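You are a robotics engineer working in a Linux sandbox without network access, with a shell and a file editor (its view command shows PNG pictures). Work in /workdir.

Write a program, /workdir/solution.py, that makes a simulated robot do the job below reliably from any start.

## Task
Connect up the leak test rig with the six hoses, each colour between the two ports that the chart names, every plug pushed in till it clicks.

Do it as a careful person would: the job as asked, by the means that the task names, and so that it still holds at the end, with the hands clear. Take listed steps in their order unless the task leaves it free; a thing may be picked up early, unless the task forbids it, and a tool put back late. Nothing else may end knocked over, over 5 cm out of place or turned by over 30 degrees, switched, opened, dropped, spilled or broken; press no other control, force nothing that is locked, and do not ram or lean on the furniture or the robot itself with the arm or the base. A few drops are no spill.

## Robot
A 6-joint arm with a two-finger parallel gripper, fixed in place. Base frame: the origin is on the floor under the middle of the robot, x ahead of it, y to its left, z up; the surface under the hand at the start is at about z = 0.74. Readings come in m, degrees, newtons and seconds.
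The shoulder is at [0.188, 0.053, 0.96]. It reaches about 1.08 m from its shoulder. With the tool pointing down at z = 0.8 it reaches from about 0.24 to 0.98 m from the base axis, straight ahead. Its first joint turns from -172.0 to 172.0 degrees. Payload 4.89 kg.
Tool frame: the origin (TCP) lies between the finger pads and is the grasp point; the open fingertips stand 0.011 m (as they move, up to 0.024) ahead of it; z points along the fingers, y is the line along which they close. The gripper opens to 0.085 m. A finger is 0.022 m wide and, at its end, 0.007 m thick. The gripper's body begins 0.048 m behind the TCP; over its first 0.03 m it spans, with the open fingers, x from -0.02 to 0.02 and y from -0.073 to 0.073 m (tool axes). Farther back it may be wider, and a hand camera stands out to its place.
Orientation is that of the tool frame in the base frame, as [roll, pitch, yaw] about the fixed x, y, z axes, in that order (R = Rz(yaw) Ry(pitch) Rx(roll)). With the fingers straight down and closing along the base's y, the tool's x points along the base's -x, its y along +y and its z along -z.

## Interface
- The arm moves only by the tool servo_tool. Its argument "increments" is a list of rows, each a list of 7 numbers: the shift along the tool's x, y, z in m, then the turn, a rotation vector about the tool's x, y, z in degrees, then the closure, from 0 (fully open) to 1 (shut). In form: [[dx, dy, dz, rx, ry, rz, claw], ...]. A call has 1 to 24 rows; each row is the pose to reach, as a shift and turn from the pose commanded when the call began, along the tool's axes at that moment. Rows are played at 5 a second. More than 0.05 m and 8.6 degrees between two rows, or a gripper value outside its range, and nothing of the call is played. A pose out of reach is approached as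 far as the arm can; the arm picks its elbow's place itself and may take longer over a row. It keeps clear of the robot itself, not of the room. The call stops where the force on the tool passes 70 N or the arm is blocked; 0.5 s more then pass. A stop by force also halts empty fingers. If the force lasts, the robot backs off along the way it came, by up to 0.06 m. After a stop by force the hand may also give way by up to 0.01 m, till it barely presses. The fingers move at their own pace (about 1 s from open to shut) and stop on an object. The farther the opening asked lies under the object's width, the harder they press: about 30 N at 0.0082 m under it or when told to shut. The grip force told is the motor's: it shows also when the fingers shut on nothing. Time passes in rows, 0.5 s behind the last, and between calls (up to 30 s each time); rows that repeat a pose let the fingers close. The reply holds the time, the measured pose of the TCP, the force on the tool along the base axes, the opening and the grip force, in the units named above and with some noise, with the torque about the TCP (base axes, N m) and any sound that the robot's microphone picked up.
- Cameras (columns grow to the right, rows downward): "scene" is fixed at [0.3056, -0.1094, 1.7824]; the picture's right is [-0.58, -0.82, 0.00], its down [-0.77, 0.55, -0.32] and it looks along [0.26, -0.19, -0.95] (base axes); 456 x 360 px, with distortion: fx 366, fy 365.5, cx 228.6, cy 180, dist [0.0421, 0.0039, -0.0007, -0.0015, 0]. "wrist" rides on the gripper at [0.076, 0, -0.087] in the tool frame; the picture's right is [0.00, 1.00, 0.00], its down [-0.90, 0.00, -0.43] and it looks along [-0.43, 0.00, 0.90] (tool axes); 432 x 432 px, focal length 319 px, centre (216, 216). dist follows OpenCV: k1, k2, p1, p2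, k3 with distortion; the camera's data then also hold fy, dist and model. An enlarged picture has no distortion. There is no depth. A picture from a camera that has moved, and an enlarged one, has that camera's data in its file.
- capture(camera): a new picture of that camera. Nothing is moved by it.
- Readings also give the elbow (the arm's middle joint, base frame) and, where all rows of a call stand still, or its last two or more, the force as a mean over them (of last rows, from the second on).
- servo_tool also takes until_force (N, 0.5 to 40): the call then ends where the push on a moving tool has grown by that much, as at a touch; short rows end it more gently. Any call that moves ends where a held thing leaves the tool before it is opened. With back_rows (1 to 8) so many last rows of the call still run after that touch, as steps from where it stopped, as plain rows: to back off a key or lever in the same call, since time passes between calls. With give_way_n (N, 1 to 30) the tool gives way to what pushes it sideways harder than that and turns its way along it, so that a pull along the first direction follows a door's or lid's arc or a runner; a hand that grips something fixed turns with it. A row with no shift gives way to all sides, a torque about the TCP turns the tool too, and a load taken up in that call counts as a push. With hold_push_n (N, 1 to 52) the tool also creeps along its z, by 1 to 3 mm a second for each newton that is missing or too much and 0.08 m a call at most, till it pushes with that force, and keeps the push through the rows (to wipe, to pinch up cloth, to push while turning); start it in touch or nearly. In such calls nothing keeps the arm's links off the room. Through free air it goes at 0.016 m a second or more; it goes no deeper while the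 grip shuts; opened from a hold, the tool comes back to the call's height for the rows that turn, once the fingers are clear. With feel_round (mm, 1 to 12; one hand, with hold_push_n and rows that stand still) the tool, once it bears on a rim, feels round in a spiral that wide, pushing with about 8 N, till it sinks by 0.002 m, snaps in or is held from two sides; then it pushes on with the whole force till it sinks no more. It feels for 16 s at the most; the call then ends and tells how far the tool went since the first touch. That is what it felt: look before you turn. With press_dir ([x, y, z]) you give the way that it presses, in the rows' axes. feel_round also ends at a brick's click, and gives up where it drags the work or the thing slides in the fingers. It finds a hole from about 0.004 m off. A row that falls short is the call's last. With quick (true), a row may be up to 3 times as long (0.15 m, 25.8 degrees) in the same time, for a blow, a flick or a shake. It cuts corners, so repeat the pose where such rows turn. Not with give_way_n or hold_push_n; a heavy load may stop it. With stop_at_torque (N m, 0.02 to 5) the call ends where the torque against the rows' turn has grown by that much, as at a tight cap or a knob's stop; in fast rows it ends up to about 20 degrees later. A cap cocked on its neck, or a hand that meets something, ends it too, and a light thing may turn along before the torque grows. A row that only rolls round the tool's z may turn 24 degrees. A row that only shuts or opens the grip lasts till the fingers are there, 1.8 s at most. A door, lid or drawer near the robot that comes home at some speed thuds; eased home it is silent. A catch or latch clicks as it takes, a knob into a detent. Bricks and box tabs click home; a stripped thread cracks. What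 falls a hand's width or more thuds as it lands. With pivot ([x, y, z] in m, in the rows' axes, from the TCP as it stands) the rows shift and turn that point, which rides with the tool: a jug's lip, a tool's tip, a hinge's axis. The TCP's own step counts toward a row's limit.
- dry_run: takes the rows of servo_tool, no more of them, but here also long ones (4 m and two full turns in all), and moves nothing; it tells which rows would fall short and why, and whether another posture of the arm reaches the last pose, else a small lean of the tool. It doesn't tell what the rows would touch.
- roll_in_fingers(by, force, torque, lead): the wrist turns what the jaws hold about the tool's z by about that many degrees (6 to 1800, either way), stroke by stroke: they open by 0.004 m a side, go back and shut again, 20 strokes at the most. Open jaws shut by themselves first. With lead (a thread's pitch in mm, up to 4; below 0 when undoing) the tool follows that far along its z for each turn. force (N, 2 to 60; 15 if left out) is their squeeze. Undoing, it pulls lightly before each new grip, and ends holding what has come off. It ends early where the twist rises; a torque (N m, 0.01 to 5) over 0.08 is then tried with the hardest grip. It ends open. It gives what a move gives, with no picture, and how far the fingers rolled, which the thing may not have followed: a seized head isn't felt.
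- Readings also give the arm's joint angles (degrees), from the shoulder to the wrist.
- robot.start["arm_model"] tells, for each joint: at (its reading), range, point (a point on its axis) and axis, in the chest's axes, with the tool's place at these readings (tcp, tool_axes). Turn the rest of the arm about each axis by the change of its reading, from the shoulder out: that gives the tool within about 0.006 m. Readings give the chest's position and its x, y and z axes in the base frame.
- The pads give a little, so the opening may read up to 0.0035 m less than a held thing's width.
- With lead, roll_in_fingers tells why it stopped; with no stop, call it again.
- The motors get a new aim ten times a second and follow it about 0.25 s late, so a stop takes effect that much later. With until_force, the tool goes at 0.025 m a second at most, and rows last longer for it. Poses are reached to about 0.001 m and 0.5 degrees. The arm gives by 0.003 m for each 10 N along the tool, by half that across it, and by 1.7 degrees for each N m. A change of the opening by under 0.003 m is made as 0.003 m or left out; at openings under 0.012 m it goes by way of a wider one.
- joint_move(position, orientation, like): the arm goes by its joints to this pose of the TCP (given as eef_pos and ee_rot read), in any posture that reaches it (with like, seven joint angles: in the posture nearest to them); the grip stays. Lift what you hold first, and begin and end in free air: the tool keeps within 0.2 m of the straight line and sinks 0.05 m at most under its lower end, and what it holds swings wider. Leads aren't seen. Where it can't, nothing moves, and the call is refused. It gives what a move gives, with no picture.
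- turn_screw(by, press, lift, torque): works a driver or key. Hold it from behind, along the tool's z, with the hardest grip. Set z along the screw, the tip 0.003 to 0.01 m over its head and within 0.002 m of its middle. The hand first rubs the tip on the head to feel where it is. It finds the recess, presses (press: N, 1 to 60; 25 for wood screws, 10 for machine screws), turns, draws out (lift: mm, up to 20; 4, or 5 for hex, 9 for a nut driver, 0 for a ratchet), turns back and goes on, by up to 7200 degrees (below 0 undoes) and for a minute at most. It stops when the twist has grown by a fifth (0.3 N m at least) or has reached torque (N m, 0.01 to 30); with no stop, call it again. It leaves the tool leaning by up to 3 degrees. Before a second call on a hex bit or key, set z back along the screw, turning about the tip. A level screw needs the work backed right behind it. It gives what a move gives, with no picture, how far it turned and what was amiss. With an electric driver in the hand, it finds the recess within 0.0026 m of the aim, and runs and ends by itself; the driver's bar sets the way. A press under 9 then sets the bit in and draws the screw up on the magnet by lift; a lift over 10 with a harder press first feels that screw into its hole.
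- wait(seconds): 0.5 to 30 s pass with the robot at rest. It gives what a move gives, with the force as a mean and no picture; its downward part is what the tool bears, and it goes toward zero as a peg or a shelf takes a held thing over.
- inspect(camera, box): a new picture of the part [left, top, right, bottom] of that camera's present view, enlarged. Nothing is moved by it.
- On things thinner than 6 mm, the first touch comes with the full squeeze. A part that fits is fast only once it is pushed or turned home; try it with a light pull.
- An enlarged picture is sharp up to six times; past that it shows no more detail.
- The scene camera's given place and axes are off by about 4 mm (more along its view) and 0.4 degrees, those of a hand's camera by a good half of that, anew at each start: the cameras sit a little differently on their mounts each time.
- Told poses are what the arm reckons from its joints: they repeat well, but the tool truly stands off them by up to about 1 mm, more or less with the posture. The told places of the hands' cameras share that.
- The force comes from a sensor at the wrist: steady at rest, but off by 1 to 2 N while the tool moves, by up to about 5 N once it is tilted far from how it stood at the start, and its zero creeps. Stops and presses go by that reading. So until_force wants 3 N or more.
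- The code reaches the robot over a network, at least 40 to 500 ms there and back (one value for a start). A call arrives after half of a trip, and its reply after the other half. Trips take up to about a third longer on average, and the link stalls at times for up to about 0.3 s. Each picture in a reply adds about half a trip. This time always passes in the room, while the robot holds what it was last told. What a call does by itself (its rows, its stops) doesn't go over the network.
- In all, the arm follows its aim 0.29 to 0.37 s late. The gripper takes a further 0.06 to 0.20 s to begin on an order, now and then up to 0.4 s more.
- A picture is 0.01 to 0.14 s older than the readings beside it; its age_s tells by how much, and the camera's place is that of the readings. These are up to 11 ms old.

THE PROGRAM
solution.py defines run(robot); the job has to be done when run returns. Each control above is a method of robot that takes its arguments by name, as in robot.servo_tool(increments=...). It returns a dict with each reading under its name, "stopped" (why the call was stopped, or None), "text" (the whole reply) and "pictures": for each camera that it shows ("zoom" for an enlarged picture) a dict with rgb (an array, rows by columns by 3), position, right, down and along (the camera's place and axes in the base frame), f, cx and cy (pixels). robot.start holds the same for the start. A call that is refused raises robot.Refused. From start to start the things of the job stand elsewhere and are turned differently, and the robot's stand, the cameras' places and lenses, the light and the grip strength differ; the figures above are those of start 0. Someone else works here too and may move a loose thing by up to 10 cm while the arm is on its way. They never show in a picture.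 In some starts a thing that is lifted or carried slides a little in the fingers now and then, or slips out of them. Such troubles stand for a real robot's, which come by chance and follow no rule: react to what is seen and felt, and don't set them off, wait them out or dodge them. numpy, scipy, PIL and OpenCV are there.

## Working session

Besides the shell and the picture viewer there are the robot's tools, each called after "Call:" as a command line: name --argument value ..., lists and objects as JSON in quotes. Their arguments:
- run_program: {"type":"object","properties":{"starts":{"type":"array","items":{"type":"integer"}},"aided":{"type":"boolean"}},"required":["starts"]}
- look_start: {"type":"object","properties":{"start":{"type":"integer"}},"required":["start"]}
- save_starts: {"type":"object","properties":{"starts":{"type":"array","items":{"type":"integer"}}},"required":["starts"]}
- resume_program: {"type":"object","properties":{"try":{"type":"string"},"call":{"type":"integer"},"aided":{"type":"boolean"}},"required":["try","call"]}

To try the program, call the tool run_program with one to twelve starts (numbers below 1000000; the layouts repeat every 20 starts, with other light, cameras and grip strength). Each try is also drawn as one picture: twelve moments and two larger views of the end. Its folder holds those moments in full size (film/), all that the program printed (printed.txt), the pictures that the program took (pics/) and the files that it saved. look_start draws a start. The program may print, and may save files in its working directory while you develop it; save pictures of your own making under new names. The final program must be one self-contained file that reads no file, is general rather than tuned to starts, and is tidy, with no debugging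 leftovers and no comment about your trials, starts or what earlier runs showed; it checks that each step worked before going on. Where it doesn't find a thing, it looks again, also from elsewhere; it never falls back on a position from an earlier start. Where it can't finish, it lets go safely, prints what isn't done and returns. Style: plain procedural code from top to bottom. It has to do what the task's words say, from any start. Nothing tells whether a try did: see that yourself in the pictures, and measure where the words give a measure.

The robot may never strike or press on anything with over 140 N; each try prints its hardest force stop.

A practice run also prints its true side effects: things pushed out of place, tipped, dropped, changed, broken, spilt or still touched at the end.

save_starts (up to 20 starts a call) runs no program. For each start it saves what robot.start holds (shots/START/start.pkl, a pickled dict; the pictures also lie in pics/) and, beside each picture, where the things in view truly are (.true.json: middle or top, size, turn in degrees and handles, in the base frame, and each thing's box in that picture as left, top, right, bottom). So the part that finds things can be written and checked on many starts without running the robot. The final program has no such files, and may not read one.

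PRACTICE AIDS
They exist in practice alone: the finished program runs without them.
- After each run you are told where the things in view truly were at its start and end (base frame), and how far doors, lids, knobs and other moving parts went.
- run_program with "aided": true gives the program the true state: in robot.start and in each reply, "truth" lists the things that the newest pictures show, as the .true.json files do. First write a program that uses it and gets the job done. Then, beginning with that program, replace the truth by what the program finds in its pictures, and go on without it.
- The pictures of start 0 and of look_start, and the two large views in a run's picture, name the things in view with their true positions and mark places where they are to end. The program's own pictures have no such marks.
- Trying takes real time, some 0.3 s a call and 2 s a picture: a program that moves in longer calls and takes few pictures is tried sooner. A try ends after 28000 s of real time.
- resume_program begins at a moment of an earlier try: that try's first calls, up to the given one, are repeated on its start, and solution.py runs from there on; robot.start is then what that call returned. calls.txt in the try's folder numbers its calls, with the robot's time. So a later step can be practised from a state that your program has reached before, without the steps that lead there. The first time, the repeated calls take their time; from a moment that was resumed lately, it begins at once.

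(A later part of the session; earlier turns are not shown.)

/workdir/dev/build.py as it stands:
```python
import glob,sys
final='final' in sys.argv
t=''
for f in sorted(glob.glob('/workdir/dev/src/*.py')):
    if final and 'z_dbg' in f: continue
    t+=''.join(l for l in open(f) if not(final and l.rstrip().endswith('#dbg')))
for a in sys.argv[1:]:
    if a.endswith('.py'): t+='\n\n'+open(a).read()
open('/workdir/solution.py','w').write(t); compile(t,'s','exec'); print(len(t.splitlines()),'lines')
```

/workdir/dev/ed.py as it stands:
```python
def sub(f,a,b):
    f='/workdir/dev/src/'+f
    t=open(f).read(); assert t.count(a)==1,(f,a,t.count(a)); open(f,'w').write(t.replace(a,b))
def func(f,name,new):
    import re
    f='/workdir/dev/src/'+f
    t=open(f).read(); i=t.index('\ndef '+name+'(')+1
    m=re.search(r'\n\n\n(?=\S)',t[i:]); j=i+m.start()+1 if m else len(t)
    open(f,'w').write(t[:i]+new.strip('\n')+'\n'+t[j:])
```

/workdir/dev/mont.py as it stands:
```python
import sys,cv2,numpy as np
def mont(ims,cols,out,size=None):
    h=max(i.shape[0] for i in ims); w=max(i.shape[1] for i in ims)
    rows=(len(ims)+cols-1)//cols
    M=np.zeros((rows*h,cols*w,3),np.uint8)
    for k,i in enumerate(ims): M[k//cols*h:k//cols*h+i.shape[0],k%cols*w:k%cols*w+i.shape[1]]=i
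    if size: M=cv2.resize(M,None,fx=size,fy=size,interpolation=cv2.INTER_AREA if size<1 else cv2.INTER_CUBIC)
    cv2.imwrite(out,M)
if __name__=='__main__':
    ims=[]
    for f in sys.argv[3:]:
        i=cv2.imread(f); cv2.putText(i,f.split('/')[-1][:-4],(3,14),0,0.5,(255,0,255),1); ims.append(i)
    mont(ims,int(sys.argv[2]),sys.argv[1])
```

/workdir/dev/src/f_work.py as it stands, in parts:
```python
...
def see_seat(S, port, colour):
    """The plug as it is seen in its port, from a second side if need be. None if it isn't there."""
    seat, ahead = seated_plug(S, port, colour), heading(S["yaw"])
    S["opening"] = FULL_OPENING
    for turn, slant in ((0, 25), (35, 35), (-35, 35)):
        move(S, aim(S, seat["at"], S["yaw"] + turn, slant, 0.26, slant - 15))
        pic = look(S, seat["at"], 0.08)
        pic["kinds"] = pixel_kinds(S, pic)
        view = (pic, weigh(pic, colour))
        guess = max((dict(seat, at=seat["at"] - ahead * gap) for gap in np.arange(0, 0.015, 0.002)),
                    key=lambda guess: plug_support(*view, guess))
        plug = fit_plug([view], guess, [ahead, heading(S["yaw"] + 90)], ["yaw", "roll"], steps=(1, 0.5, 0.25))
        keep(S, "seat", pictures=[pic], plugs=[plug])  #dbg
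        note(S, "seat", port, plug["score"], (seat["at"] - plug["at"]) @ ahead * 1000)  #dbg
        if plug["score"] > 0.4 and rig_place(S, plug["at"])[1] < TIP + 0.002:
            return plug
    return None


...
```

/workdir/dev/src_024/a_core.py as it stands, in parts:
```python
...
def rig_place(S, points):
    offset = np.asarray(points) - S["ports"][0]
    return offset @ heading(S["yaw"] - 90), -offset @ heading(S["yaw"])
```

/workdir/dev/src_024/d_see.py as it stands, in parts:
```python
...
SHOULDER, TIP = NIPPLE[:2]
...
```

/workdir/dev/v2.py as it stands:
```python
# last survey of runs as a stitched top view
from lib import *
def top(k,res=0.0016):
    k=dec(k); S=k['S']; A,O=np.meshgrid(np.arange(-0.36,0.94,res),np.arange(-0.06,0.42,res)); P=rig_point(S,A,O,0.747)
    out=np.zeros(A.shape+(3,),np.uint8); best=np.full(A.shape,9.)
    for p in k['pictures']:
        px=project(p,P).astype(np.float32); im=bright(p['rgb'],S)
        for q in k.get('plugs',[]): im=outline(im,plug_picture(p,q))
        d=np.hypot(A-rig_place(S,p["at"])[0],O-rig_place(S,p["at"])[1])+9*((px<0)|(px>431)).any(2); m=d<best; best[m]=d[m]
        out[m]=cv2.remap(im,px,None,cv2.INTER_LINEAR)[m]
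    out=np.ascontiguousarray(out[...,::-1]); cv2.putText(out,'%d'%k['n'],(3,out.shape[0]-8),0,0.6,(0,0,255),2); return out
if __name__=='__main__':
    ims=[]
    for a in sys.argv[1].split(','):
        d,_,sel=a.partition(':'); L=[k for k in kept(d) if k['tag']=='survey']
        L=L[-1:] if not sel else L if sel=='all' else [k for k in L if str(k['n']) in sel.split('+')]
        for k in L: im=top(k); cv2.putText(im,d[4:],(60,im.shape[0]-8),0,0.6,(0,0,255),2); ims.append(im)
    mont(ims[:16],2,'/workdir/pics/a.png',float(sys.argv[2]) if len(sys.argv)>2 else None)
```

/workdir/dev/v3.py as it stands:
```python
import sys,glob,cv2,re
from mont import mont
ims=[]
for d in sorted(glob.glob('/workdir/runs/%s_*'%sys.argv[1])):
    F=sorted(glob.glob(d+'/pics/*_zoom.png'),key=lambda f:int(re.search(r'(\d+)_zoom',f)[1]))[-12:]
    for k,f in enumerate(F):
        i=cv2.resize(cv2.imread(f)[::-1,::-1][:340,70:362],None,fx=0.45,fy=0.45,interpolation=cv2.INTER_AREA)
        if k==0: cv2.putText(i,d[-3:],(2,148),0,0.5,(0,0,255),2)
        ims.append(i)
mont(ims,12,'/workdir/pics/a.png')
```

```bash
cd /workdir/dev; python3 sm.py 030_start370,030_start307 -f | cut -c1-420; python3 v3.py 030; python3 v2.py 030_start370,030_start307 1.0
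```

```text
== 030_start370
adjust 48 0.383 [ 0.609 0.482 2.172 -0.032 -4.356 3.095] [0.819 0.169 0.781] 0.021 0.538
names 0 3 8 10 4 1 7 5 2 6 11 9 min -0.87 margin 1.47 white 207.0 197.0 180.0
#25 connect red: 0.87/0.87 s0.076 d0.111 z0.7468 yaw25 pitch-0.5 roll0 c0.00 c0.00 LAND 0 [0.1 0.2] | h0.82(2.7,-0.8,-1.4,p2) t2.9 | h0.79(-0.0,0.2,2.5,p-1) LOSE 0.002 p2.1 FAILED
#38 connect red: 0.85/0.81 s0.141 d0.123 z0.7468 yaw-60 pitch0.0 roll8 c0.00 c0.00 | h0.70(-2.1,-0.5,-1.3,p0) t-1.3 | h0.76(-0.0,-0.2,-1.2,p1) LOSE 0.005 p6.9 FAILED | h0.75(-0.6,-0.5,-0.9,p1) t-0.5 | h0.75(-0.0,-0.2,-0.2,p0) S p12.2 pull-6.1
#49 connect yellow: 0.89/0.88 s0.310 d0.085 z0.7472 yaw14 pitch0.0 roll0 c0.00 c0.00 LAND 1 [0.08 0.18] | h0.76(1.3,-0.3,-0.4,p1) t1.1 | h0.74(-0.0,-0.2,0.5,p0) LOSE 0.008 p14.3 FAILED | h0.74(0.8,-0.3,-1.0,p1) t0.0 | h0.74(0.0,0.0,-0.2,p0) S p13.1 pull-5.9
#57 connect yellow: 0.83/0.77 s0.200 d0.115 z0.7478 yaw-57 pitch0.0 roll14 c0.00 c0.00 | h0.72(1.1,-0.3,-0.3,p-0) t1.8 | h0.70(0.0,0.0,0.8,p-1) S LOSE 0.011 p12.9 pull0.1 FAILED !POP | h0.75(0.7,-0.3,-0.9,p-1) t0.3 | h0.74(0.0,0.0,0.5,p0) S p13.1 pull-4.6
#65 connect blue: 0.88/0.87 s-0.246 d0.110 z0.7468 yaw-5 pitch-3.0 roll30 c0.00 c0.00 LAND 2 [0.12 0.18] | h0.83(1.8,-0.8,-0.6,p2) t1.7 | h0.80(-0.0,0.2,1.0,p0) S LOSE snap p12.8 pull-0.3 FAILED !POP | h0.81(1.1,-0.8,-0.5,p0) t1.1 | h0.80(0.0,0.2,0.5,p-0) S p13.0 pull-7.7
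#73 connect blue: 0.83/0.76 s0.239 d0.118 z0.7477 yaw-58 pitch0.0 roll-44 c0.00 c0.00 !stop:3: the held thing left the too FAILED
#76 connect blue: 0.74/0.73 s0.191 d0.047 z0.7470 yaw-22 pitch4.0 roll16 c0.15 c0.13 !stop:2: the force on the tool chang FAILED
#79 free blue: DRAG [0.174 0.116] [0.187 0.174]
#80 connect blue: 0.88/0.86 s0.210 d0.069 z0.7480 yaw-34 pitch-1.5 roll18 c0.37 c0.36 !down12.022 MISSED 
#83 free blue: RELAY  !POP LAND 2 [0.2 0.2] UNHOOK  | h0.69(-2.7,-0.7,-1.0,p8) t-1.8 | h0.74(0.0,0.0,-2.2,p2) LOSE -0.003 p-0.8 FAILED
#89 connect blue: 0.72/0.54 s0.137 d0.046 z0.7497 yaw-24 pitch-6.0 roll84 c0.38 c0.36 !down28.36 MISSED 
#100 connect blue: 0.82/0.75 s0.236 d0.117 z0.7475 yaw-57 pitch-2.0 roll16 c0.00 c0.00 | h0.73(1.1,-0.3,-0.3,p2) t1.7 | h0.73(-0.0,-0.2,1.2,p-0) LOSE 0.007 p7.4 FAILED | h0.76(-0.5,-0.5,-0.4,p0) t0.1 | h0.74(0.0,0.2,0.0,p0) LOSE 0.007 p7.7 FAILED | h0.76(1.0,-0.5,-1.4,p1) t1.4 | h0.74(0.0,0.0,1.2,p-0) S p13.0 pull-4.5
seats -0.47/-4.2 -0.37/-4.0 -0.32/-5.0 0.89/7.2 0.90/7.0 0.87/1.2 0.91/1.2 -0.68/-4.0 -0.61/-4.2 -0.62/-4.0 0.87/6.2 0.88/6.2 0.86/1.0 0.93/1.2 0.90/1.0 0.85/3.0 0.88/3.2 0.92/1.0 0.83/0.8 0.84/1.0 0.89/1.2 0.88/1.0 0.89/1.0 0.86/1.0 0.85/1.2 0.93/1.5 0.90/1.2 0.86/1.8 0.89/1.8 0.91/1.0 0.80/1.0 0.84/1.0 0.88/1.2 0.87/1.2 0.89/1.2 0.87/1.0
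== 030_start307
adjust 50 0.483 [-0.677 1.179 2.932 2.318 1.59 3.578] [0.869 0.119 0.78 ] -0.023 0.538
names 0 3 8 10 4 1 7 5 2 6 11 9 min -0.90 margin 1.82 white 204.0 198.0 192.0
#28 connect red: 0.91/0.90 s0.073 d0.043 z0.7468 yaw-10 pitch0.0 roll0 c0.00 c0.00 LAND 0 [0.02 0.18] | h0.81(2.3,0.5,-1.1,p0) t2.2 | h0.76(-0.0,0.5,1.5,p-0) LOSE 0.002 p2.9 FAILED
#41 connect red: 0.87/0.84 s0.162 d0.173 z0.7467 yaw-80 pitch-2.5 roll0 c0.00 c0.00 | h0.68(-0.2,0.5,-1.2,p3) t-1.1 | h0.69(0.0,0.2,-0.5,p1) LOSE 0.005 p6.3 FAILED | h0.74(0.5,1.0,-1.3,p2) t-0.0 | h0.74(-0.0,-0.2,-0.5,p0) S p13.0 pull-6.4
#49 connect yellow: 0.89/0.88 s0.288 d0.081 z0.7473 yaw18 pitch-0.5 roll0 c0.00 c0.00 LAND 1 [0.08 0.18] | h0.75(1.4,1.0,-0.8,p0) t1.5 | h0.74(-0.0,-0.2,1.0,p-1) LOSE 0.008 p8.3 FAILED | h0.74(2.2,0.5,-2.1,p2) t1.3 | h0.69(0.0,0.2,-1.2,p2) S p12.4 pull-5.2
#57 connect yellow: 0.88/0.87 s0.199 d0.116 z0.7477 yaw-57 pitch-1.5 roll-44 c0.00 c0.00 | h0.77(3.2,1.3,-1.2,p2) t2.7 | h0.76(-0.0,-0.2,1.8,p-1) S LOSE 0.011 p12.7 pull0.1 FAILED !POP | h0.72(0.7,1.0,-0.7,p0) t0.1 | h0.74(-0.0,-0.2,0.5,p-0) S p12.4 pull-6.0
#65 connect blue: 0.89/0.87 s-0.247 d0.111 z0.7462 yaw-4 pitch-3.0 roll32 c0.00 c0.00 LAND 2 [0.12 0.18] | h0.82(2.1,0.8,-0.5,p3) t1.9 | h0.79(0.0,0.0,1.2,p-0) S LOSE snap p12.4 pull-0.2 FAILED !POP | h0.80(0.7,0.7,-0.8,p0) t0.9 | h0.80(0.0,0.2,0.8,p-0) S p12.5 pull-5.7
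#73 connect blue: 0.83/0.77 s0.239 d0.117 z0.7478 yaw-58 pitch-1.5 roll-44 c0.00 c0.00 | h0.72(2.1,1.0,-0.3,p2) t1.3 | h0.70(0.0,0.0,0.5,p0) LOSE -0.003 p-2.8 FAILED
#80 free blue: DRAG [0.184 0.104] [0.212 0.157]
#81 free blue: RELAY  !POP LAND 2 [0.2 0.2] UNHOOK  | h0.79(-0.4,0.5,-0.3,p0) t0.6 | h0.78(0.0,0.2,0.0,p0) S p12.4 pull-5.5
#84 connect blue: 0.83/0.76 s0.247 d0.157 z0.7475 yaw-74 pitch0.0 roll18 c0.00 c0.00 | h0.75(2.1,0.8,-0.5,p2) t1.4 | h0.74(0.0,0.0,1.0,p-0) LOSE 0.007 p7.5 FAILED | h0.74(-0.0,1.0,0.0,p0) t0.1 | h0.73(0.0,0.5,0.0,p0) LOSE 0.007 p7.0 FAILED | h0.74(-0.6,1.0,-0.3,p0) t-0.3 | h0.74(0.0,0.0,0.0,p0) S p12.8 pull-5.4
seats -0.07/-3.0 -0.38/-4.2 -0.01/-1.0 0.86/8.2 0.91/7.0 0.88/1.8 0.91/1.5 0.35/-9.0 0.42/-10.0 0.86/7.0 0.88/6.8 0.78/1.2 0.90/1.0 0.90/1.2 0.87/1.5 0.90/3.8 0.92/1.5 0.78/1.2 0.82/1.0 0.88/1.0 0.87/1.5 0.90/1.2 0.87/1.2 0.79/1.2 0.91/1.2 0.90/1.0 0.87/1.2 0.88/2.0 0.91/1.5 0.78/1.5 0.83/1.2 0.88/1.5 0.89/1.5 0.90/1.2 0.88/1.5
```

View /workdir/pics/a.png

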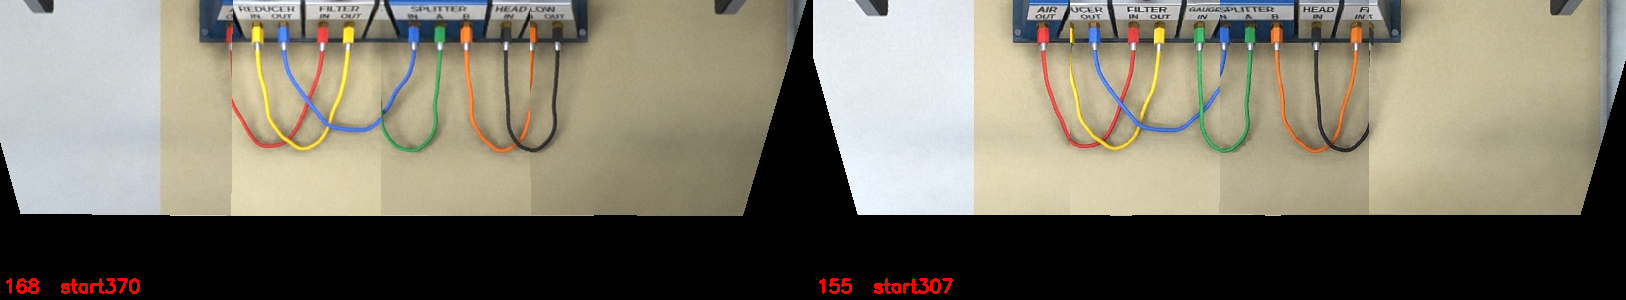

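```bash
cd /workdir/dev; grep -n -A14 "seat .* 0.42" ../runs/030_start307/log.txt | cut -c1-170; python3 - <<'E'
from ed import sub
sub('f_work.py','''rig_place(S, plug["at"])[1] < TIP + 0.002:''','''SHOULDER - 0.002 < rig_place(S, plug["at"])[1] < TIP + 0.002:''')
E
cat > t16.py <<'E'
import glob,re,numpy as np
R=[]
for f in glob.glob('/workdir/runs/02[0-9]_*/log.txt'):
    for l in open(f):
        w=l.split()
        if w[1]=='seat': R.append((float(w[3]),float(w[4])))
R=np.array(R); ok=R[:,0]>0.4; print(len(R),ok.sum(),np.sort(R[ok,0])[:10],np.sort(R[ok,1])[:10],np.sort(R[ok,1])[-10:], R[~ok])
E
python3 t16.py
```

```text
258 249 [0.756 0.759 0.769 0.772 0.773 0.775 0.782 0.782 0.783 0.784] [0.5  0.75 0.75 0.75 0.75 1.   1.   1.   1.   1.  ] [2.   2.   2.   2.25 2.25 2.25 2.25 2.25 2.5  3.25] [[ -0.392 -11.   ]
 [ -0.205  -9.5  ]
 [ -0.238  -7.5  ]
 [ -0.287 -10.   ]
 [ -0.341  -4.   ]
 [ -0.333  -4.   ]
 [ -0.463  -4.   ]
 [ -0.355  -4.5  ]
 [ -0.243  -7.5  ]]
```

```bash
cd /workdir/dev; python3 build.py final; cp ../solution.py final_b.py; awk 'length>120{print FILENAME": "FNR}' ../solution.py; grep -nE "dbg|note\(|keep\(|open\(|pickle|truth|start [0-9]" ../solution.py; python3 - <<'E'
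import ast,re,builtins
src=open('/workdir/solution.py').read(); T=ast.parse(src)
top=set()
for n in T.body:
    if isinstance(n,ast.FunctionDef): top.add(n.name)
    elif isinstance(n,ast.Assign): top|={x.id for t in n.targets for x in ast.walk(t) if isinstance(x,ast.Name)}
    elif isinstance(n,(ast.Import,ast.ImportFrom)): top|={a.asname or a.name for a in n.names}
loads={x.id for x in ast.walk(T) if isinstance(x,ast.Name) and isinstance(x.ctx,ast.Load)}
print('unused top',top-loads)
for f in T.body:
    if isinstance(f,ast.FunctionDef):
        st={x.id for x in ast.walk(f) if isinstance(x,ast.Name) and isinstance(x.ctx,ast.Store)}|{a.arg for x in ast.walk(f) if isinstance(x,ast.arguments) for a in x.args+([x.vararg] if x.vararg else [])+([x.kwarg] if x.kwarg else [])}|{x.name for x in ast.walk(f) if isinstance(x,(ast.FunctionDef,ast.ExceptHandler)) and x is not f}
        ld={x.id for x in ast.walk(f) if isinstance(x,ast.Name) and isinstance(x.ctx,ast.Load)}
        if st-ld-{'_'}: print(f.name,'unused',st-ld-{'_'})
        if ld-st-top-set(dir(builtins)): print(f.name,'undefined',ld-st-top-set(dir(builtins)))
E
grep -n "^# " ../solution.py; tail -48 ../solution.py
```

```text
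1313 lines
unused top {'run'}
move undefined {'rest', 'step'}
25:# ---------------------------------------------------------------- geometry, moves and pictures
153:# ---------------------------------------------------------------- the rig and its ports
264:# ---------------------------------------------------------------- reading the chart
381:# ---------------------------------------------------------------- seeing plugs
389:# The plug from its hose to its tip, about the middle of its body: (from, to, radius there, radius here).
582:# ---------------------------------------------------------------- surveying the table
654:# ---------------------------------------------------------------- judging grips
659:# Outer points of the hand in the tool frame, with the fingers at GRIP_OPENING.
736:# ---------------------------------------------------------------- choosing what to do next
738:# A hose springs into a U. Hung from one plug and lowered, it lays its other plug this far to the side.
741:# Ways to lower a hanging hose, measured from its first port toward the side that it curves to:
742:# where the held plug comes down (aside, out), where the free plug ends up (aside, out), and a cost.
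834:# ---------------------------------------------------------------- gripping
922:# ---------------------------------------------------------------- carrying and pushing in
1170:# ---------------------------------------------------------------- freeing a plug that can't be gripped
1235:# ---------------------------------------------------------------- the whole job
    for port, plug in plugs.items():
        if plug is None:
            del S["seated"][port]
        elif gaps[port] > 0.0045:
            held = draw_out(S, port, plug)
            if held:
                plug_in(S, held, port)
        elif gaps[port] > np.median(list(gaps.values())) + 0.0007 and port not in S["pressed"]:
            S["pressed"].append(port)
            if take_seated(S, plug):
                push_to_stop(S)
            let_go(S)
        else:
            continue
        sound = False
    return sound


def connect_all(S):
    """Gives what is left undone, in words, or None."""
    if not (measure_rig(S) or measure_rig(S)):
        return "no hose is connected, as the rig's ports were not found"
    S["chart"] = read_chart(S)
    if not S["chart"]:
        return "no hose is connected, as the chart could not be read"
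    S["side"] = 1 if rig_place(S, np.zeros(3))[0] < S["length"] / 2 else -1
    for _ in range(6):
        while work_order(S) and len(S["jobs"]) < MOST_JOBS:
            do_job(S)
        if check_seats(S):
            return f"hoses not fully connected: {', '.join(work_order(S))}" if work_order(S) else None
    return f"not every plug is seen to be fully home; hoses with a loose end: {', '.join(work_order(S)) or 'none'}"


def run(robot):
    camera = robot.start["pictures"]["wrist"]
    S = {"robot": robot, "reply": robot.start, "opening": FULL_OPENING, "mount": np.zeros(6), "heard": "",
         "seated": {}, "jobs": [], "misses": [], "drags": [], "landings": [], "pressed": []}
    (p, R), (position, axes) = pose(S), told_camera(camera)
    S["camera"] = dict(camera, at=R.T @ (position - p), axes=R.T @ axes)
    try:
        undone = connect_all(S)
    except robot.Refused as refusal:
        undone = f"a move was refused ({refusal}) with {len(S['seated'])} of {PORT_COUNT} plugs connected"
    if "ports" in S:
        put_down(S)
        move(S, (rig_point(S, S["length"] / 2, 0.2, TABLE_Z + HANG_HEIGHT), tool_axes(S["yaw"])))
    print(f"Not done: {undone}." if undone else "All six hoses are connected as the chart says.")
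```

Call:
run_program --starts '[640,641,642,643,644,645,646,647,648,649]'

```text
start 640: the program ran to its end; ended at 1814 s after 1011 calls; force stops 0; side effects: none; picture: runs/031_start640/film.png
truly, at the start (base frame, m): red hose middle [0.57, -0.072, 0.744]; red hose plug middle [0.662, -0.011, 0.747], turned -73.0 degrees; red hose plug middle [0.681, -0.072, 0.747], turned -73.0 degrees; yellow hose middle [0.568, -0.357, 0.744]; yellow hose plug middle [0.653, -0.286, 0.747], turned -67.0 degrees; yellow hose plug middle [0.678, -0.344, 0.747], turned -67.0 degrees; blue hose middle [0.549, 0.024, 0.744]; blue hose plug middle [0.624, 0.105, 0.747], turned -60.0 degrees; blue hose plug middle [0.656, 0.05, 0.747], turned -60.0 degrees; green hose middle [0.504, -0.162, 0.744]; green hose plug middle [0.613, -0.176, 0.747], turned -114.0 degrees; green hose plug middle [0.587, -0.234, 0.747], turned -114.0 degrees; orange hose middle [0.51, -0.62, 0.744]; orange hose plug middle [0.587, -0.541, 0.747], turned -61.0 degrees; orange hose plug middle [0.617, -0.597, 0.747], turned -61.0 degrees; black hose middle [0.58, -0.486, 0.744]
truly, at the end (base frame, m): red hose middle [0.608, -0.057, 0.766]; red hose plug middle [0.707, 0.019, 0.78], turned -90.0 degrees; red hose plug middle [0.708, -0.135, 0.78], turned -90.0 degrees; yellow hose middle [0.606, -0.104, 0.766]; yellow hose plug middle [0.707, -0.039, 0.78], turned -90.0 degrees; yellow hose plug middle [0.708, -0.172, 0.78], turned -91.0 degrees; blue hose middle [0.616, -0.182, 0.769]; blue hose plug middle [0.707, -0.077, 0.78], turned -88.0 degrees; blue hose plug middle [0.708, -0.288, 0.78], turned -91.0 degrees; green hose middle [0.604, -0.278, 0.767];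 green hose plug middle [0.708, -0.231, 0.78], turned -90.0 degrees; green hose plug middle [0.708, -0.327, 0.78], turned -90.0 degrees; orange hose middle [0.605, -0.421, 0.767]; orange hose plug middle [0.708, -0.365, 0.78], turned -90.0 degrees; orange hose plug middle [0.708, -0.481, 0.78], turned -91.0 degrees; black hose middle [0.604, -0.469, 0.768]
A hose slipped out of the fingers.
A hose slipped out of the fingers.
All six hoses are connected as the chart says.

start 641: the program ran to its end; ended at 2353 s after 1225 calls; force stops 0; side effects: none; picture: runs/031_start641/film.png
truly, at the start (base frame, m): red hose middle [0.291, 0.677, 0.744]; red hose plug middle [0.389, 0.728, 0.747], turned -79.0 degrees; red hose plug middle [0.4, 0.665, 0.747], turned -79.0 degrees; yellow hose middle [0.422, 0.537, 0.744]; yellow hose plug middle [0.505, 0.605, 0.747], turned -70.0 degrees; yellow hose plug middle [0.535, 0.548, 0.747], turned -68.0 degrees; blue hose middle [0.148, 0.707, 0.744]; blue hose plug middle [0.219, 0.791, 0.747], turned -57.0 degrees; blue hose plug middle [0.254, 0.737, 0.747], turned -57.0 degrees; green hose middle [0.334, 0.554, 0.746]; green hose plug middle [0.43, 0.606, 0.747], turned -77.0 degrees; green hose plug middle [0.441, 0.553, 0.748], turned -74.0 degrees; orange hose middle [0.52, 0.277, 0.744]; orange hose plug middle [0.557, 0.381, 0.747], turned -37.0 degrees; orange hose plug middle [0.608, 0.342, 0.747], turned -37.0 degrees; black hose middle [0.571, 0.374, 0.75]
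truly, at the end (base frame, m): red hose middle [0.33, 0.671, 0.768]; red hose plug middle [0.346, 0.796, 0.78], turned -44.0 degrees; red hose plug middle [0.454, 0.688, 0.78], turned -46.0 degrees; yellow hose middle [0.363, 0.635, 0.765]; yellow hose plug middle [0.387, 0.755, 0.78], turned -44.0 degrees; yellow hose plug middle [0.481, 0.661, 0.78], turned -45.0 degrees; blue hose middle [0.424, 0.587, 0.768]; blue hose plug middle [0.414, 0.728, 0.78], turned -43.0 degrees; blue hose plug middle [0.563, 0.579, 0.78], turned -47.0 degrees; green hose middle [0.484, 0.512, 0.765]; green hose plug middle [0.522, 0.62, 0.78], turned -45.0 degrees; green hose plug middle [0.59, 0.552, 0.78], turned -45.0 degrees; orange hose middle [0.586, 0.41, 0.769]; orange hose plug middle [0.617, 0.525, 0.78], turned -45.0 degrees; orange hose plug middle [0.699, 0.443, 0.78], turned -45.0 degrees; black hose middle [0.619, 0.377, 0.77]
A hose slipped out of the fingers.
A hose slipped out of the fingers.
All six hoses are connected as the chart says.

start 642: the program ran to its end; ended at 2142 s after 1050 calls; force stops 0; side effects: none; picture: runs/031_start642/film.png
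truly, at the start (base frame, m): red hose middle [0.558, 0.071, 0.744]; red hose plug middle [0.669, 0.079, 0.747], turned -103.0 degrees; red hose plug middle [0.654, 0.017, 0.747], turned -103.0 degrees; yellow hose middle [0.519, -0.193, 0.744]; yellow hose plug middle [0.622, -0.22, 0.747], turned -120.0 degrees; yellow hose plug middle [0.608, -0.251, 0.747], turned -106.0 degrees; blue hose middle [0.563, 0.227, 0.744]; blue hose plug middle [0.667, 0.191, 0.747], turned -126.0 degrees; blue hose plug middle [0.63, 0.139, 0.747], turned -126.0 degrees; green hose middle [0.571, -0.102, 0.744]; green hose plug middle [0.677, -0.074, 0.747], turned -91.0 degrees; green hose plug middle [0.674, -0.124, 0.747], turned -85.0 degrees; orange hose middle [0.662, -0.485, 0.744]; orange hose plug middle [0.769, -0.493, 0.747], turned -111.0 degrees; orange hose plug middle [0.757, -0.536, 0.747], turned -103.0 degrees; black hose middle [0.579, -0.274, 0.746]
truly, at the end (base frame, m): red hose middle [0.608, 0.042, 0.765]; red hose plug middle [0.707, 0.119, 0.78], turned -89.0 degrees; red hose plug middle [0.707, -0.035, 0.78], turned -91.0 degrees; yellow hose middle [0.606, -0.006, 0.766]; yellow hose plug middle [0.707, 0.061, 0.779], turned -90.0 degrees; yellow hose plug middle [0.707, -0.073, 0.78], turned -90.0 degrees; blue hose middle [0.615, -0.082, 0.771]; blue hose plug middle [0.707, 0.023, 0.78], turned -89.0 degrees; blue hose plug middle [0.708, -0.188, 0.78], turned -91.0 degrees; green hose middle [0.604, -0.177, 0.769]; green hose plug middle [0.708, -0.131, 0.78], turned -90.0 degrees; green hose plug middle [0.708, -0.227, 0.78], turned -90.0 degrees; orange hose middle [0.605, -0.322, 0.765]; orange hose plug middle [0.708, -0.265, 0.78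], turned -90.0 degrees; orange hose plug middle [0.708, -0.381, 0.78], turned -90.0 degrees; black hose middle [0.604, -0.37, 0.769]
A hose slipped out of the fingers.
All six hoses are connected as the chart says.

start 643: the program ran to its end; ended at 2127 s after 1147 calls; force stops 0; side effects: none; picture: runs/031_start643/film.png
truly, at the start (base frame, m): red hose middle [0.586, -0.345, 0.75]; red hose plug middle [0.68, -0.384, 0.748], turned 80.0 degrees; red hose plug middle [0.668, -0.406, 0.748], turned 41.0 degrees; yellow hose middle [0.423, -0.434, 0.744]; yellow hose plug middle [0.516, -0.493, 0.747], turned -139.0 degrees; yellow hose plug middle [0.468, -0.535, 0.747], turned -139.0 degrees; blue hose middle [0.692, -0.23, 0.744]; blue hose plug middle [0.8, -0.261, 0.747], turned -122.0 degrees; blue hose plug middle [0.762, -0.312, 0.747], turned -121.0 degrees; green hose middle [0.577, -0.366, 0.744]; green hose plug middle [0.656, -0.443, 0.747], turned -152.0 degrees; green hose plug middle [0.6, -0.474, 0.747], turned -151.0 degrees; orange hose middle [0.235, -0.605, 0.744]; orange hose plug middle [0.336, -0.65, 0.747], turned -131.0 degrees; orange hose plug middle [0.294, -0.698, 0.747], turned -131.0 degrees; black hose middle [0.349, -0.533, 0.744]
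truly, at the end (base frame, m): red hose middle [0.671, -0.329, 0.773]; red hose plug middle [0.688, -0.454, 0.78], turned 45.0 degrees; red hose plug middle [0.796, -0.346, 0.78], turned 46.0 degrees; yellow hose middle [0.636, -0.363, 0.765]; yellow hose plug middle [0.755, -0.387, 0.78], turned -135.0 degrees; yellow hose plug middle [0.661, -0.481, 0.78], turned -135.0 degrees; blue hose middle [0.588, -0.424, 0.768]; blue hose plug middle [0.728, -0.413, 0.78], turned -134.0 degrees; blue hose plug middle [0.579, -0.563, 0.78], turned -136.0 degrees; green hose middle [0.512, -0.484, 0.764]; green hose plug middle [0.62, -0.522, 0.78], turned -134.0 degrees; green hose plug middle [0.552, -0.59, 0.78], turned -135.0 degrees; orange hose middle [0.411, -0.586, 0.766]; orange hose plug middle [0.525, -0.617, 0.78], turned -135.0 degrees; orange hose plug middle [0.443, -0.699, 0.78], turned -135.0 degrees; black hose middle [0.376, -0.62, 0.763]
All six hoses are connected as the chart says.

start 644: the program ran to its end; ended at 1993 s after 982 calls; force stops 0; side effects: none; picture: runs/031_start644/film.png
truly, at the start (base frame, m): red hose middle [0.508, 0.451, 0.744]; red hose plug middle [0.534, 0.559, 0.747], turned -30.0 degrees; red hose plug middle [0.589, 0.527, 0.747], turned -30.0 degrees; yellow hose middle [0.687, 0.251, 0.744]; yellow hose plug middle [0.74, 0.348, 0.747], turned -46.0 degrees; yellow hose plug middle [0.785, 0.302, 0.747], turned -46.0 degrees; blue hose middle [0.48, 0.613, 0.744]; blue hose plug middle [0.526, 0.713, 0.747], turned -41.0 degrees; blue hose plug middle [0.574, 0.671, 0.747], turned -41.0 degrees; green hose middle [0.624, 0.332, 0.744]; green hose plug middle [0.68, 0.427, 0.747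], turned -48.0 degrees; green hose plug middle [0.723, 0.38, 0.747], turned -48.0 degrees; orange hose middle [0.733, 0.042, 0.745]; orange hose plug middle [0.758, 0.149, 0.748], turned -30.0 degrees; orange hose plug middle [0.814, 0.117, 0.747], turned -30.0 degrees; black hose middle [0.771, 0.171, 0.744]
truly, at the end (base frame, m): red hose middle [0.542, 0.459, 0.764]; red hose plug middle [0.558, 0.584, 0.78], turned -45.0 degrees; red hose plug middle [0.666, 0.476, 0.78], turned -46.0 degrees; yellow hose middle [0.573, 0.425, 0.766]; yellow hose plug middle [0.599, 0.543, 0.78], turned -45.0 degrees; yellow hose plug middle [0.693, 0.449, 0.78], turned -46.0 degrees; blue hose middle [0.634, 0.378, 0.77]; blue hose plug middle [0.626, 0.516, 0.78], turned -43.0 degrees; blue hose plug middle [0.775, 0.367, 0.78], turned -47.0 degrees; green hose middle [0.694, 0.301, 0.768]; green hose plug middle [0.734, 0.408, 0.78], turned -45.0 degrees; green hose plug middle [0.802, 0.34, 0.78], turned -46.0 degrees; orange hose middle [0.796, 0.2, 0.765]; orange hose plug middle [0.829, 0.313, 0.78], turned -45.0 degrees; orange hose plug middle [0.911, 0.231, 0.78], turned -46.0 degrees; black hose middle [0.831, 0.164, 0.767]
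All six hoses are connected as the chart says.

start 645: the program ran to its end; ended at 1637 s after 946 calls; force stops 0; side effects: none; picture: runs/031_start645/film.png
truly, at the start (base frame, m): red hose middle [0.496, 0.065, 0.744]; red hose plug middle [0.599, 0.107, 0.747], turned -85.0 degrees; red hose plug middle [0.604, 0.042, 0.747], turned -85.0 degrees; yellow hose middle [0.555, -0.191, 0.744]; yellow hose plug middle [0.647, -0.13, 0.747], turned -73.0 degrees; yellow hose plug middle [0.666, -0.191, 0.747], turned -73.0 degrees; blue hose middle [0.601, 0.281, 0.744]; blue hose plug middle [0.711, 0.278, 0.747], turned -108.0 degrees; blue hose plug middle [0.691, 0.218, 0.747], turned -108.0 degrees; green hose middle [0.577, 0.049, 0.746]; green hose plug middle [0.682, 0.034, 0.747], turned -116.0 degrees; green hose plug middle [0.668, -0.008, 0.747], turned -106.0 degrees; orange hose middle [0.611, -0.47, 0.744]; orange hose plug middle [0.682, -0.385, 0.747], turned -57.0 degrees; orange hose plug middle [0.717, -0.439, 0.747], turned -57.0 degrees; black hose middle [0.526, -0.323, 0.744]
truly, at the end (base frame, m): red hose middle [0.608, 0.093, 0.764]; red hose plug middle [0.707, 0.169, 0.78], turned -90.0 degrees; red hose plug middle [0.707, 0.015, 0.78], turned -90.0 degrees; yellow hose middle [0.606, 0.046, 0.767]; yellow hose plug middle [0.707, 0.111, 0.78], turned -90.0 degrees; yellow hose plug middle [0.707, -0.023, 0.78], turned -90.0 degrees; blue hose middle [0.616, -0.031, 0.769]; blue hose plug middle [0.707, -0.139, 0.78], turned -91.0 degrees; green hose middle [0.604, -0.128, 0.767]; green hose plug middle [0.707, -0.081, 0.78], turned -90.0 degrees; green hose plug middle [0.707, -0.177, 0.78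], turned -90.0 degrees; orange hose middle [0.605, -0.271, 0.765]; orange hose plug middle [0.707, -0.215, 0.779], turned -89.0 degrees; orange hose plug middle [0.707, -0.331, 0.78], turned -90.0 degrees; black hose middle [0.604, -0.32, 0.767]; black hose plug middle [0.707, -0.273, 0.78], turned -90.0 degrees
All six hoses are connected as the chart says.

start 646: the program ran to its end; ended at 2076 s after 1182 calls; force stops 0; side effects: none; picture: runs/031_start646/film.png
truly, at the start (base frame, m): red hose middle [0.658, 0.001, 0.744]; red hose plug middle [0.763, 0.045, 0.747], turned -90.0 degrees; red hose plug middle [0.763, -0.019, 0.747], turned -90.0 degrees; yellow hose middle [0.664, -0.241, 0.744]; yellow hose plug middle [0.773, -0.222, 0.747], turned -97.0 degrees; yellow hose plug middle [0.765, -0.286, 0.747], turned -97.0 degrees; blue hose middle [0.548, 0.079, 0.744]; blue hose plug middle [0.655, 0.103, 0.747], turned -94.0 degrees; blue hose plug middle [0.651, 0.039, 0.747], turned -94.0 degrees; green hose middle [0.614, -0.12, 0.744]; green hose plug middle [0.716, -0.079, 0.747], turned -85.0 degrees; green hose plug middle [0.721, -0.143, 0.747], turned -85.0 degrees; orange hose middle [0.54, -0.408, 0.746]; orange hose plug middle [0.647, -0.383, 0.748], turned -93.0 degrees; orange hose plug middle [0.643, -0.446, 0.747], turned -94.0 degrees; black hose middle [0.646, -0.37, 0.748]
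truly, at the end (base frame, m): red hose middle [0.709, -0.012, 0.764]; red hose plug middle [0.807, 0.069, 0.78], turned -89.0 degrees; red hose plug middle [0.807, -0.084, 0.78], turned -91.0 degrees; yellow hose middle [0.706, -0.054, 0.767]; yellow hose plug middle [0.807, 0.011, 0.78], turned -90.0 degrees; yellow hose plug middle [0.808, -0.123, 0.78], turned -90.0 degrees; blue hose middle [0.716, -0.132, 0.768]; blue hose plug middle [0.807, -0.027, 0.78], turned -88.0 degrees; blue hose plug middle [0.808, -0.238, 0.78], turned -91.0 degrees; green hose middle [0.704, -0.227, 0.767]; green hose plug middle [0.808, -0.181, 0.78], turned -90.0 degrees; green hose plug middle [0.807, -0.277, 0.78], turned -91.0 degrees; orange hose middle [0.705, -0.372, 0.763]; orange hose plug middle [0.808, -0.315, 0.78], turned -90.0 degrees; orange hose plug middle [0.808, -0.431, 0.78], turned -90.0 degrees; black hose middle [0.706, -0.436, 0.774]
All six hoses are connected as the chart says.

start 647: the program ran to its end; ended at 1936 s after 961 calls; force stops 0; side effects: none; picture: runs/031_start647/film.png
truly, at the start (base frame, m): red hose middle [0.723, 0.031, 0.744]; red hose plug middle [0.832, 0.046, 0.747], turned -99.0 degrees; red hose plug middle [0.822, -0.017, 0.747], turned -99.0 degrees; yellow hose middle [0.704, -0.231, 0.744]; yellow hose plug middle [0.794, -0.167, 0.747], turned -72.0 degrees; yellow hose plug middle [0.815, -0.228, 0.747], turned -72.0 degrees; blue hose middle [0.634, 0.15, 0.744]; blue hose plug middle [0.735, 0.194, 0.747], turned -83.0 degrees; blue hose plug middle [0.743, 0.13, 0.747], turned -83.0 degrees; green hose middle [0.658, -0.098, 0.744]; green hose plug middle [0.753, -0.043, 0.747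], turned -77.0 degrees; green hose plug middle [0.767, -0.106, 0.747], turned -77.0 degrees; orange hose middle [0.762, -0.553, 0.744]; orange hose plug middle [0.834, -0.47, 0.747], turned -58.0 degrees; orange hose plug middle [0.868, -0.524, 0.747], turned -58.0 degrees; black hose middle [0.629, -0.356, 0.744]
truly, at the end (base frame, m): red hose middle [0.758, 0.043, 0.765]; red hose plug middle [0.857, 0.119, 0.78], turned -89.0 degrees; red hose plug middle [0.857, -0.034, 0.78], turned -91.0 degrees; yellow hose middle [0.756, -0.004, 0.766]; yellow hose plug middle [0.857, 0.061, 0.78], turned -89.0 degrees; yellow hose plug middle [0.857, -0.072, 0.78], turned -91.0 degrees; blue hose middle [0.765, -0.081, 0.769]; blue hose plug middle [0.857, 0.023, 0.78], turned -89.0 degrees; blue hose plug middle [0.857, -0.188, 0.78], turned -92.0 degrees; green hose middle [0.754, -0.178, 0.768]; green hose plug middle [0.858, -0.131, 0.78], turned -90.0 degrees; green hose plug middle [0.857, -0.226, 0.78], turned -91.0 degrees; orange hose middle [0.755, -0.322, 0.765]; orange hose plug middle [0.858, -0.265, 0.78], turned -90.0 degrees; orange hose plug middle [0.858, -0.38, 0.78], turned -91.0 degrees; black hose middle [0.754, -0.37, 0.766]
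All six hoses are connected as the chart says.

start 648: the program ran to its end; ended at 1806 s after 1033 calls; force stops 0; side effects: none; picture: runs/031_start648/film.png
truly, at the start (base frame, m): red hose middle [0.592, 0.126, 0.746]; red hose plug middle [0.683, 0.183, 0.747], turned -74.0 degrees; red hose plug middle [0.699, 0.143, 0.747], turned -66.0 degrees; yellow hose middle [0.618, -0.064, 0.744]; yellow hose plug middle [0.722, -0.029, 0.747], turned -88.0 degrees; yellow hose plug middle [0.724, -0.093, 0.747], turned -88.0 degrees; blue hose middle [0.511, 0.21, 0.744]; blue hose plug middle [0.609, 0.255, 0.747], turned -82.0 degrees; blue hose plug middle [0.618, 0.21, 0.747], turned -73.0 degrees; green hose middle [0.608, 0.08, 0.746]; green hose plug middle [0.708, 0.043, 0.748], turned -126.0 degrees; green hose plug middle [0.687, 0.009, 0.747], turned -116.0 degrees; orange hose middle [0.508, -0.207, 0.745]; orange hose plug middle [0.615, -0.176, 0.747], turned -90.0 degrees; orange hose plug middle [0.612, -0.241, 0.748], turned -91.0 degrees; black hose middle [0.623, -0.221, 0.744]
truly, at the end (base frame, m): red hose middle [0.658, 0.193, 0.765]; red hose plug middle [0.757, 0.269, 0.78], turned -90.0 degrees; red hose plug middle [0.757, 0.115, 0.78], turned -90.0 degrees; yellow hose middle [0.656, 0.146, 0.765]; yellow hose plug middle [0.757, 0.211, 0.78], turned -90.0 degrees; yellow hose plug middle [0.757, 0.077, 0.78], turned -91.0 degrees; blue hose middle [0.666, 0.068, 0.769]; blue hose plug middle [0.757, 0.173, 0.78], turned -89.0 degrees; blue hose plug middle [0.757, -0.039, 0.78], turned -91.0 degrees; green hose middle [0.654, -0.027, 0.767]; green hose plug middle [0.757, 0.019, 0.78], turned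 -90.0 degrees; green hose plug middle [0.757, -0.077, 0.78], turned -90.0 degrees; orange hose middle [0.655, -0.172, 0.764]; orange hose plug middle [0.757, -0.115, 0.78], turned -90.0 degrees; orange hose plug middle [0.757, -0.231, 0.78], turned -90.0 degrees; black hose middle [0.654, -0.219, 0.767]
All six hoses are connected as the chart says.

start 649: the program ran to its end; ended at 2026 s after 1058 calls; force stops 0; side effects: none; picture: runs/031_start649/film.png
truly, at the start (base frame, m): red hose middle [0.644, -0.28, 0.744]; red hose plug middle [0.727, -0.353, 0.747], turned -148.0 degrees; red hose plug middle [0.673, -0.387, 0.747], turned -148.0 degrees; yellow hose middle [0.422, -0.465, 0.744]; yellow hose plug middle [0.519, -0.517, 0.747], turned -135.0 degrees; yellow hose plug middle [0.474, -0.563, 0.747], turned -135.0 degrees; blue hose middle [0.798, -0.193, 0.744]; blue hose plug middle [0.865, -0.28, 0.747], turned -159.0 degrees; blue hose plug middle [0.805, -0.303, 0.747], turned -159.0 degrees; green hose middle [0.495, -0.369, 0.744]; green hose plug middle [0.596, -0.413, 0.747], turned -131.0 degrees; green hose plug middle [0.554, -0.461, 0.747], turned -131.0 degrees; orange hose middle [0.271, -0.64, 0.744]; orange hose plug middle [0.343, -0.715, 0.747], turned -152.0 degrees; orange hose plug middle [0.327, -0.728, 0.747], turned -132.0 degrees; black hose middle [0.391, -0.571, 0.744]
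truly, at the end (base frame, m): red hose middle [0.67, -0.33, 0.768]; red hose plug middle [0.796, -0.346, 0.78], turned -134.0 degrees; red hose plug middle [0.688, -0.454, 0.78], turned -135.0 degrees; yellow hose middle [0.636, -0.363, 0.765]; yellow hose plug middle [0.755, -0.387, 0.78], turned -134.0 degrees; yellow hose plug middle [0.661, -0.481, 0.78], turned -135.0 degrees; blue hose middle [0.588, -0.424, 0.768]; blue hose plug middle [0.728, -0.414, 0.78], turned -134.0 degrees; blue hose plug middle [0.579, -0.563, 0.78], turned -136.0 degrees; green hose middle [0.512, -0.484, 0.765]; green hose plug middle [0.619, -0.522, 0.779], turned -134.0 degrees; green hose plug middle [0.552, -0.59, 0.78], turned -135.0 degrees; orange hose middle [0.411, -0.586, 0.767]; orange hose plug middle [0.525, -0.617, 0.78], turned -134.0 degrees; orange hose plug middle [0.443, -0.699, 0.78], turned -135.0 degrees; black hose middle [0.376, -0.62, 0.765]
All six hoses are connected as the chart says.
```

```bash
cd /workdir/dev; python3 v3.py 031; cat ../runs/031_*/printed.txt | sort | uniq -c
```

```text
      5 A hose slipped out of the fingers.
     10 All six hoses are connected as the chart says.
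```

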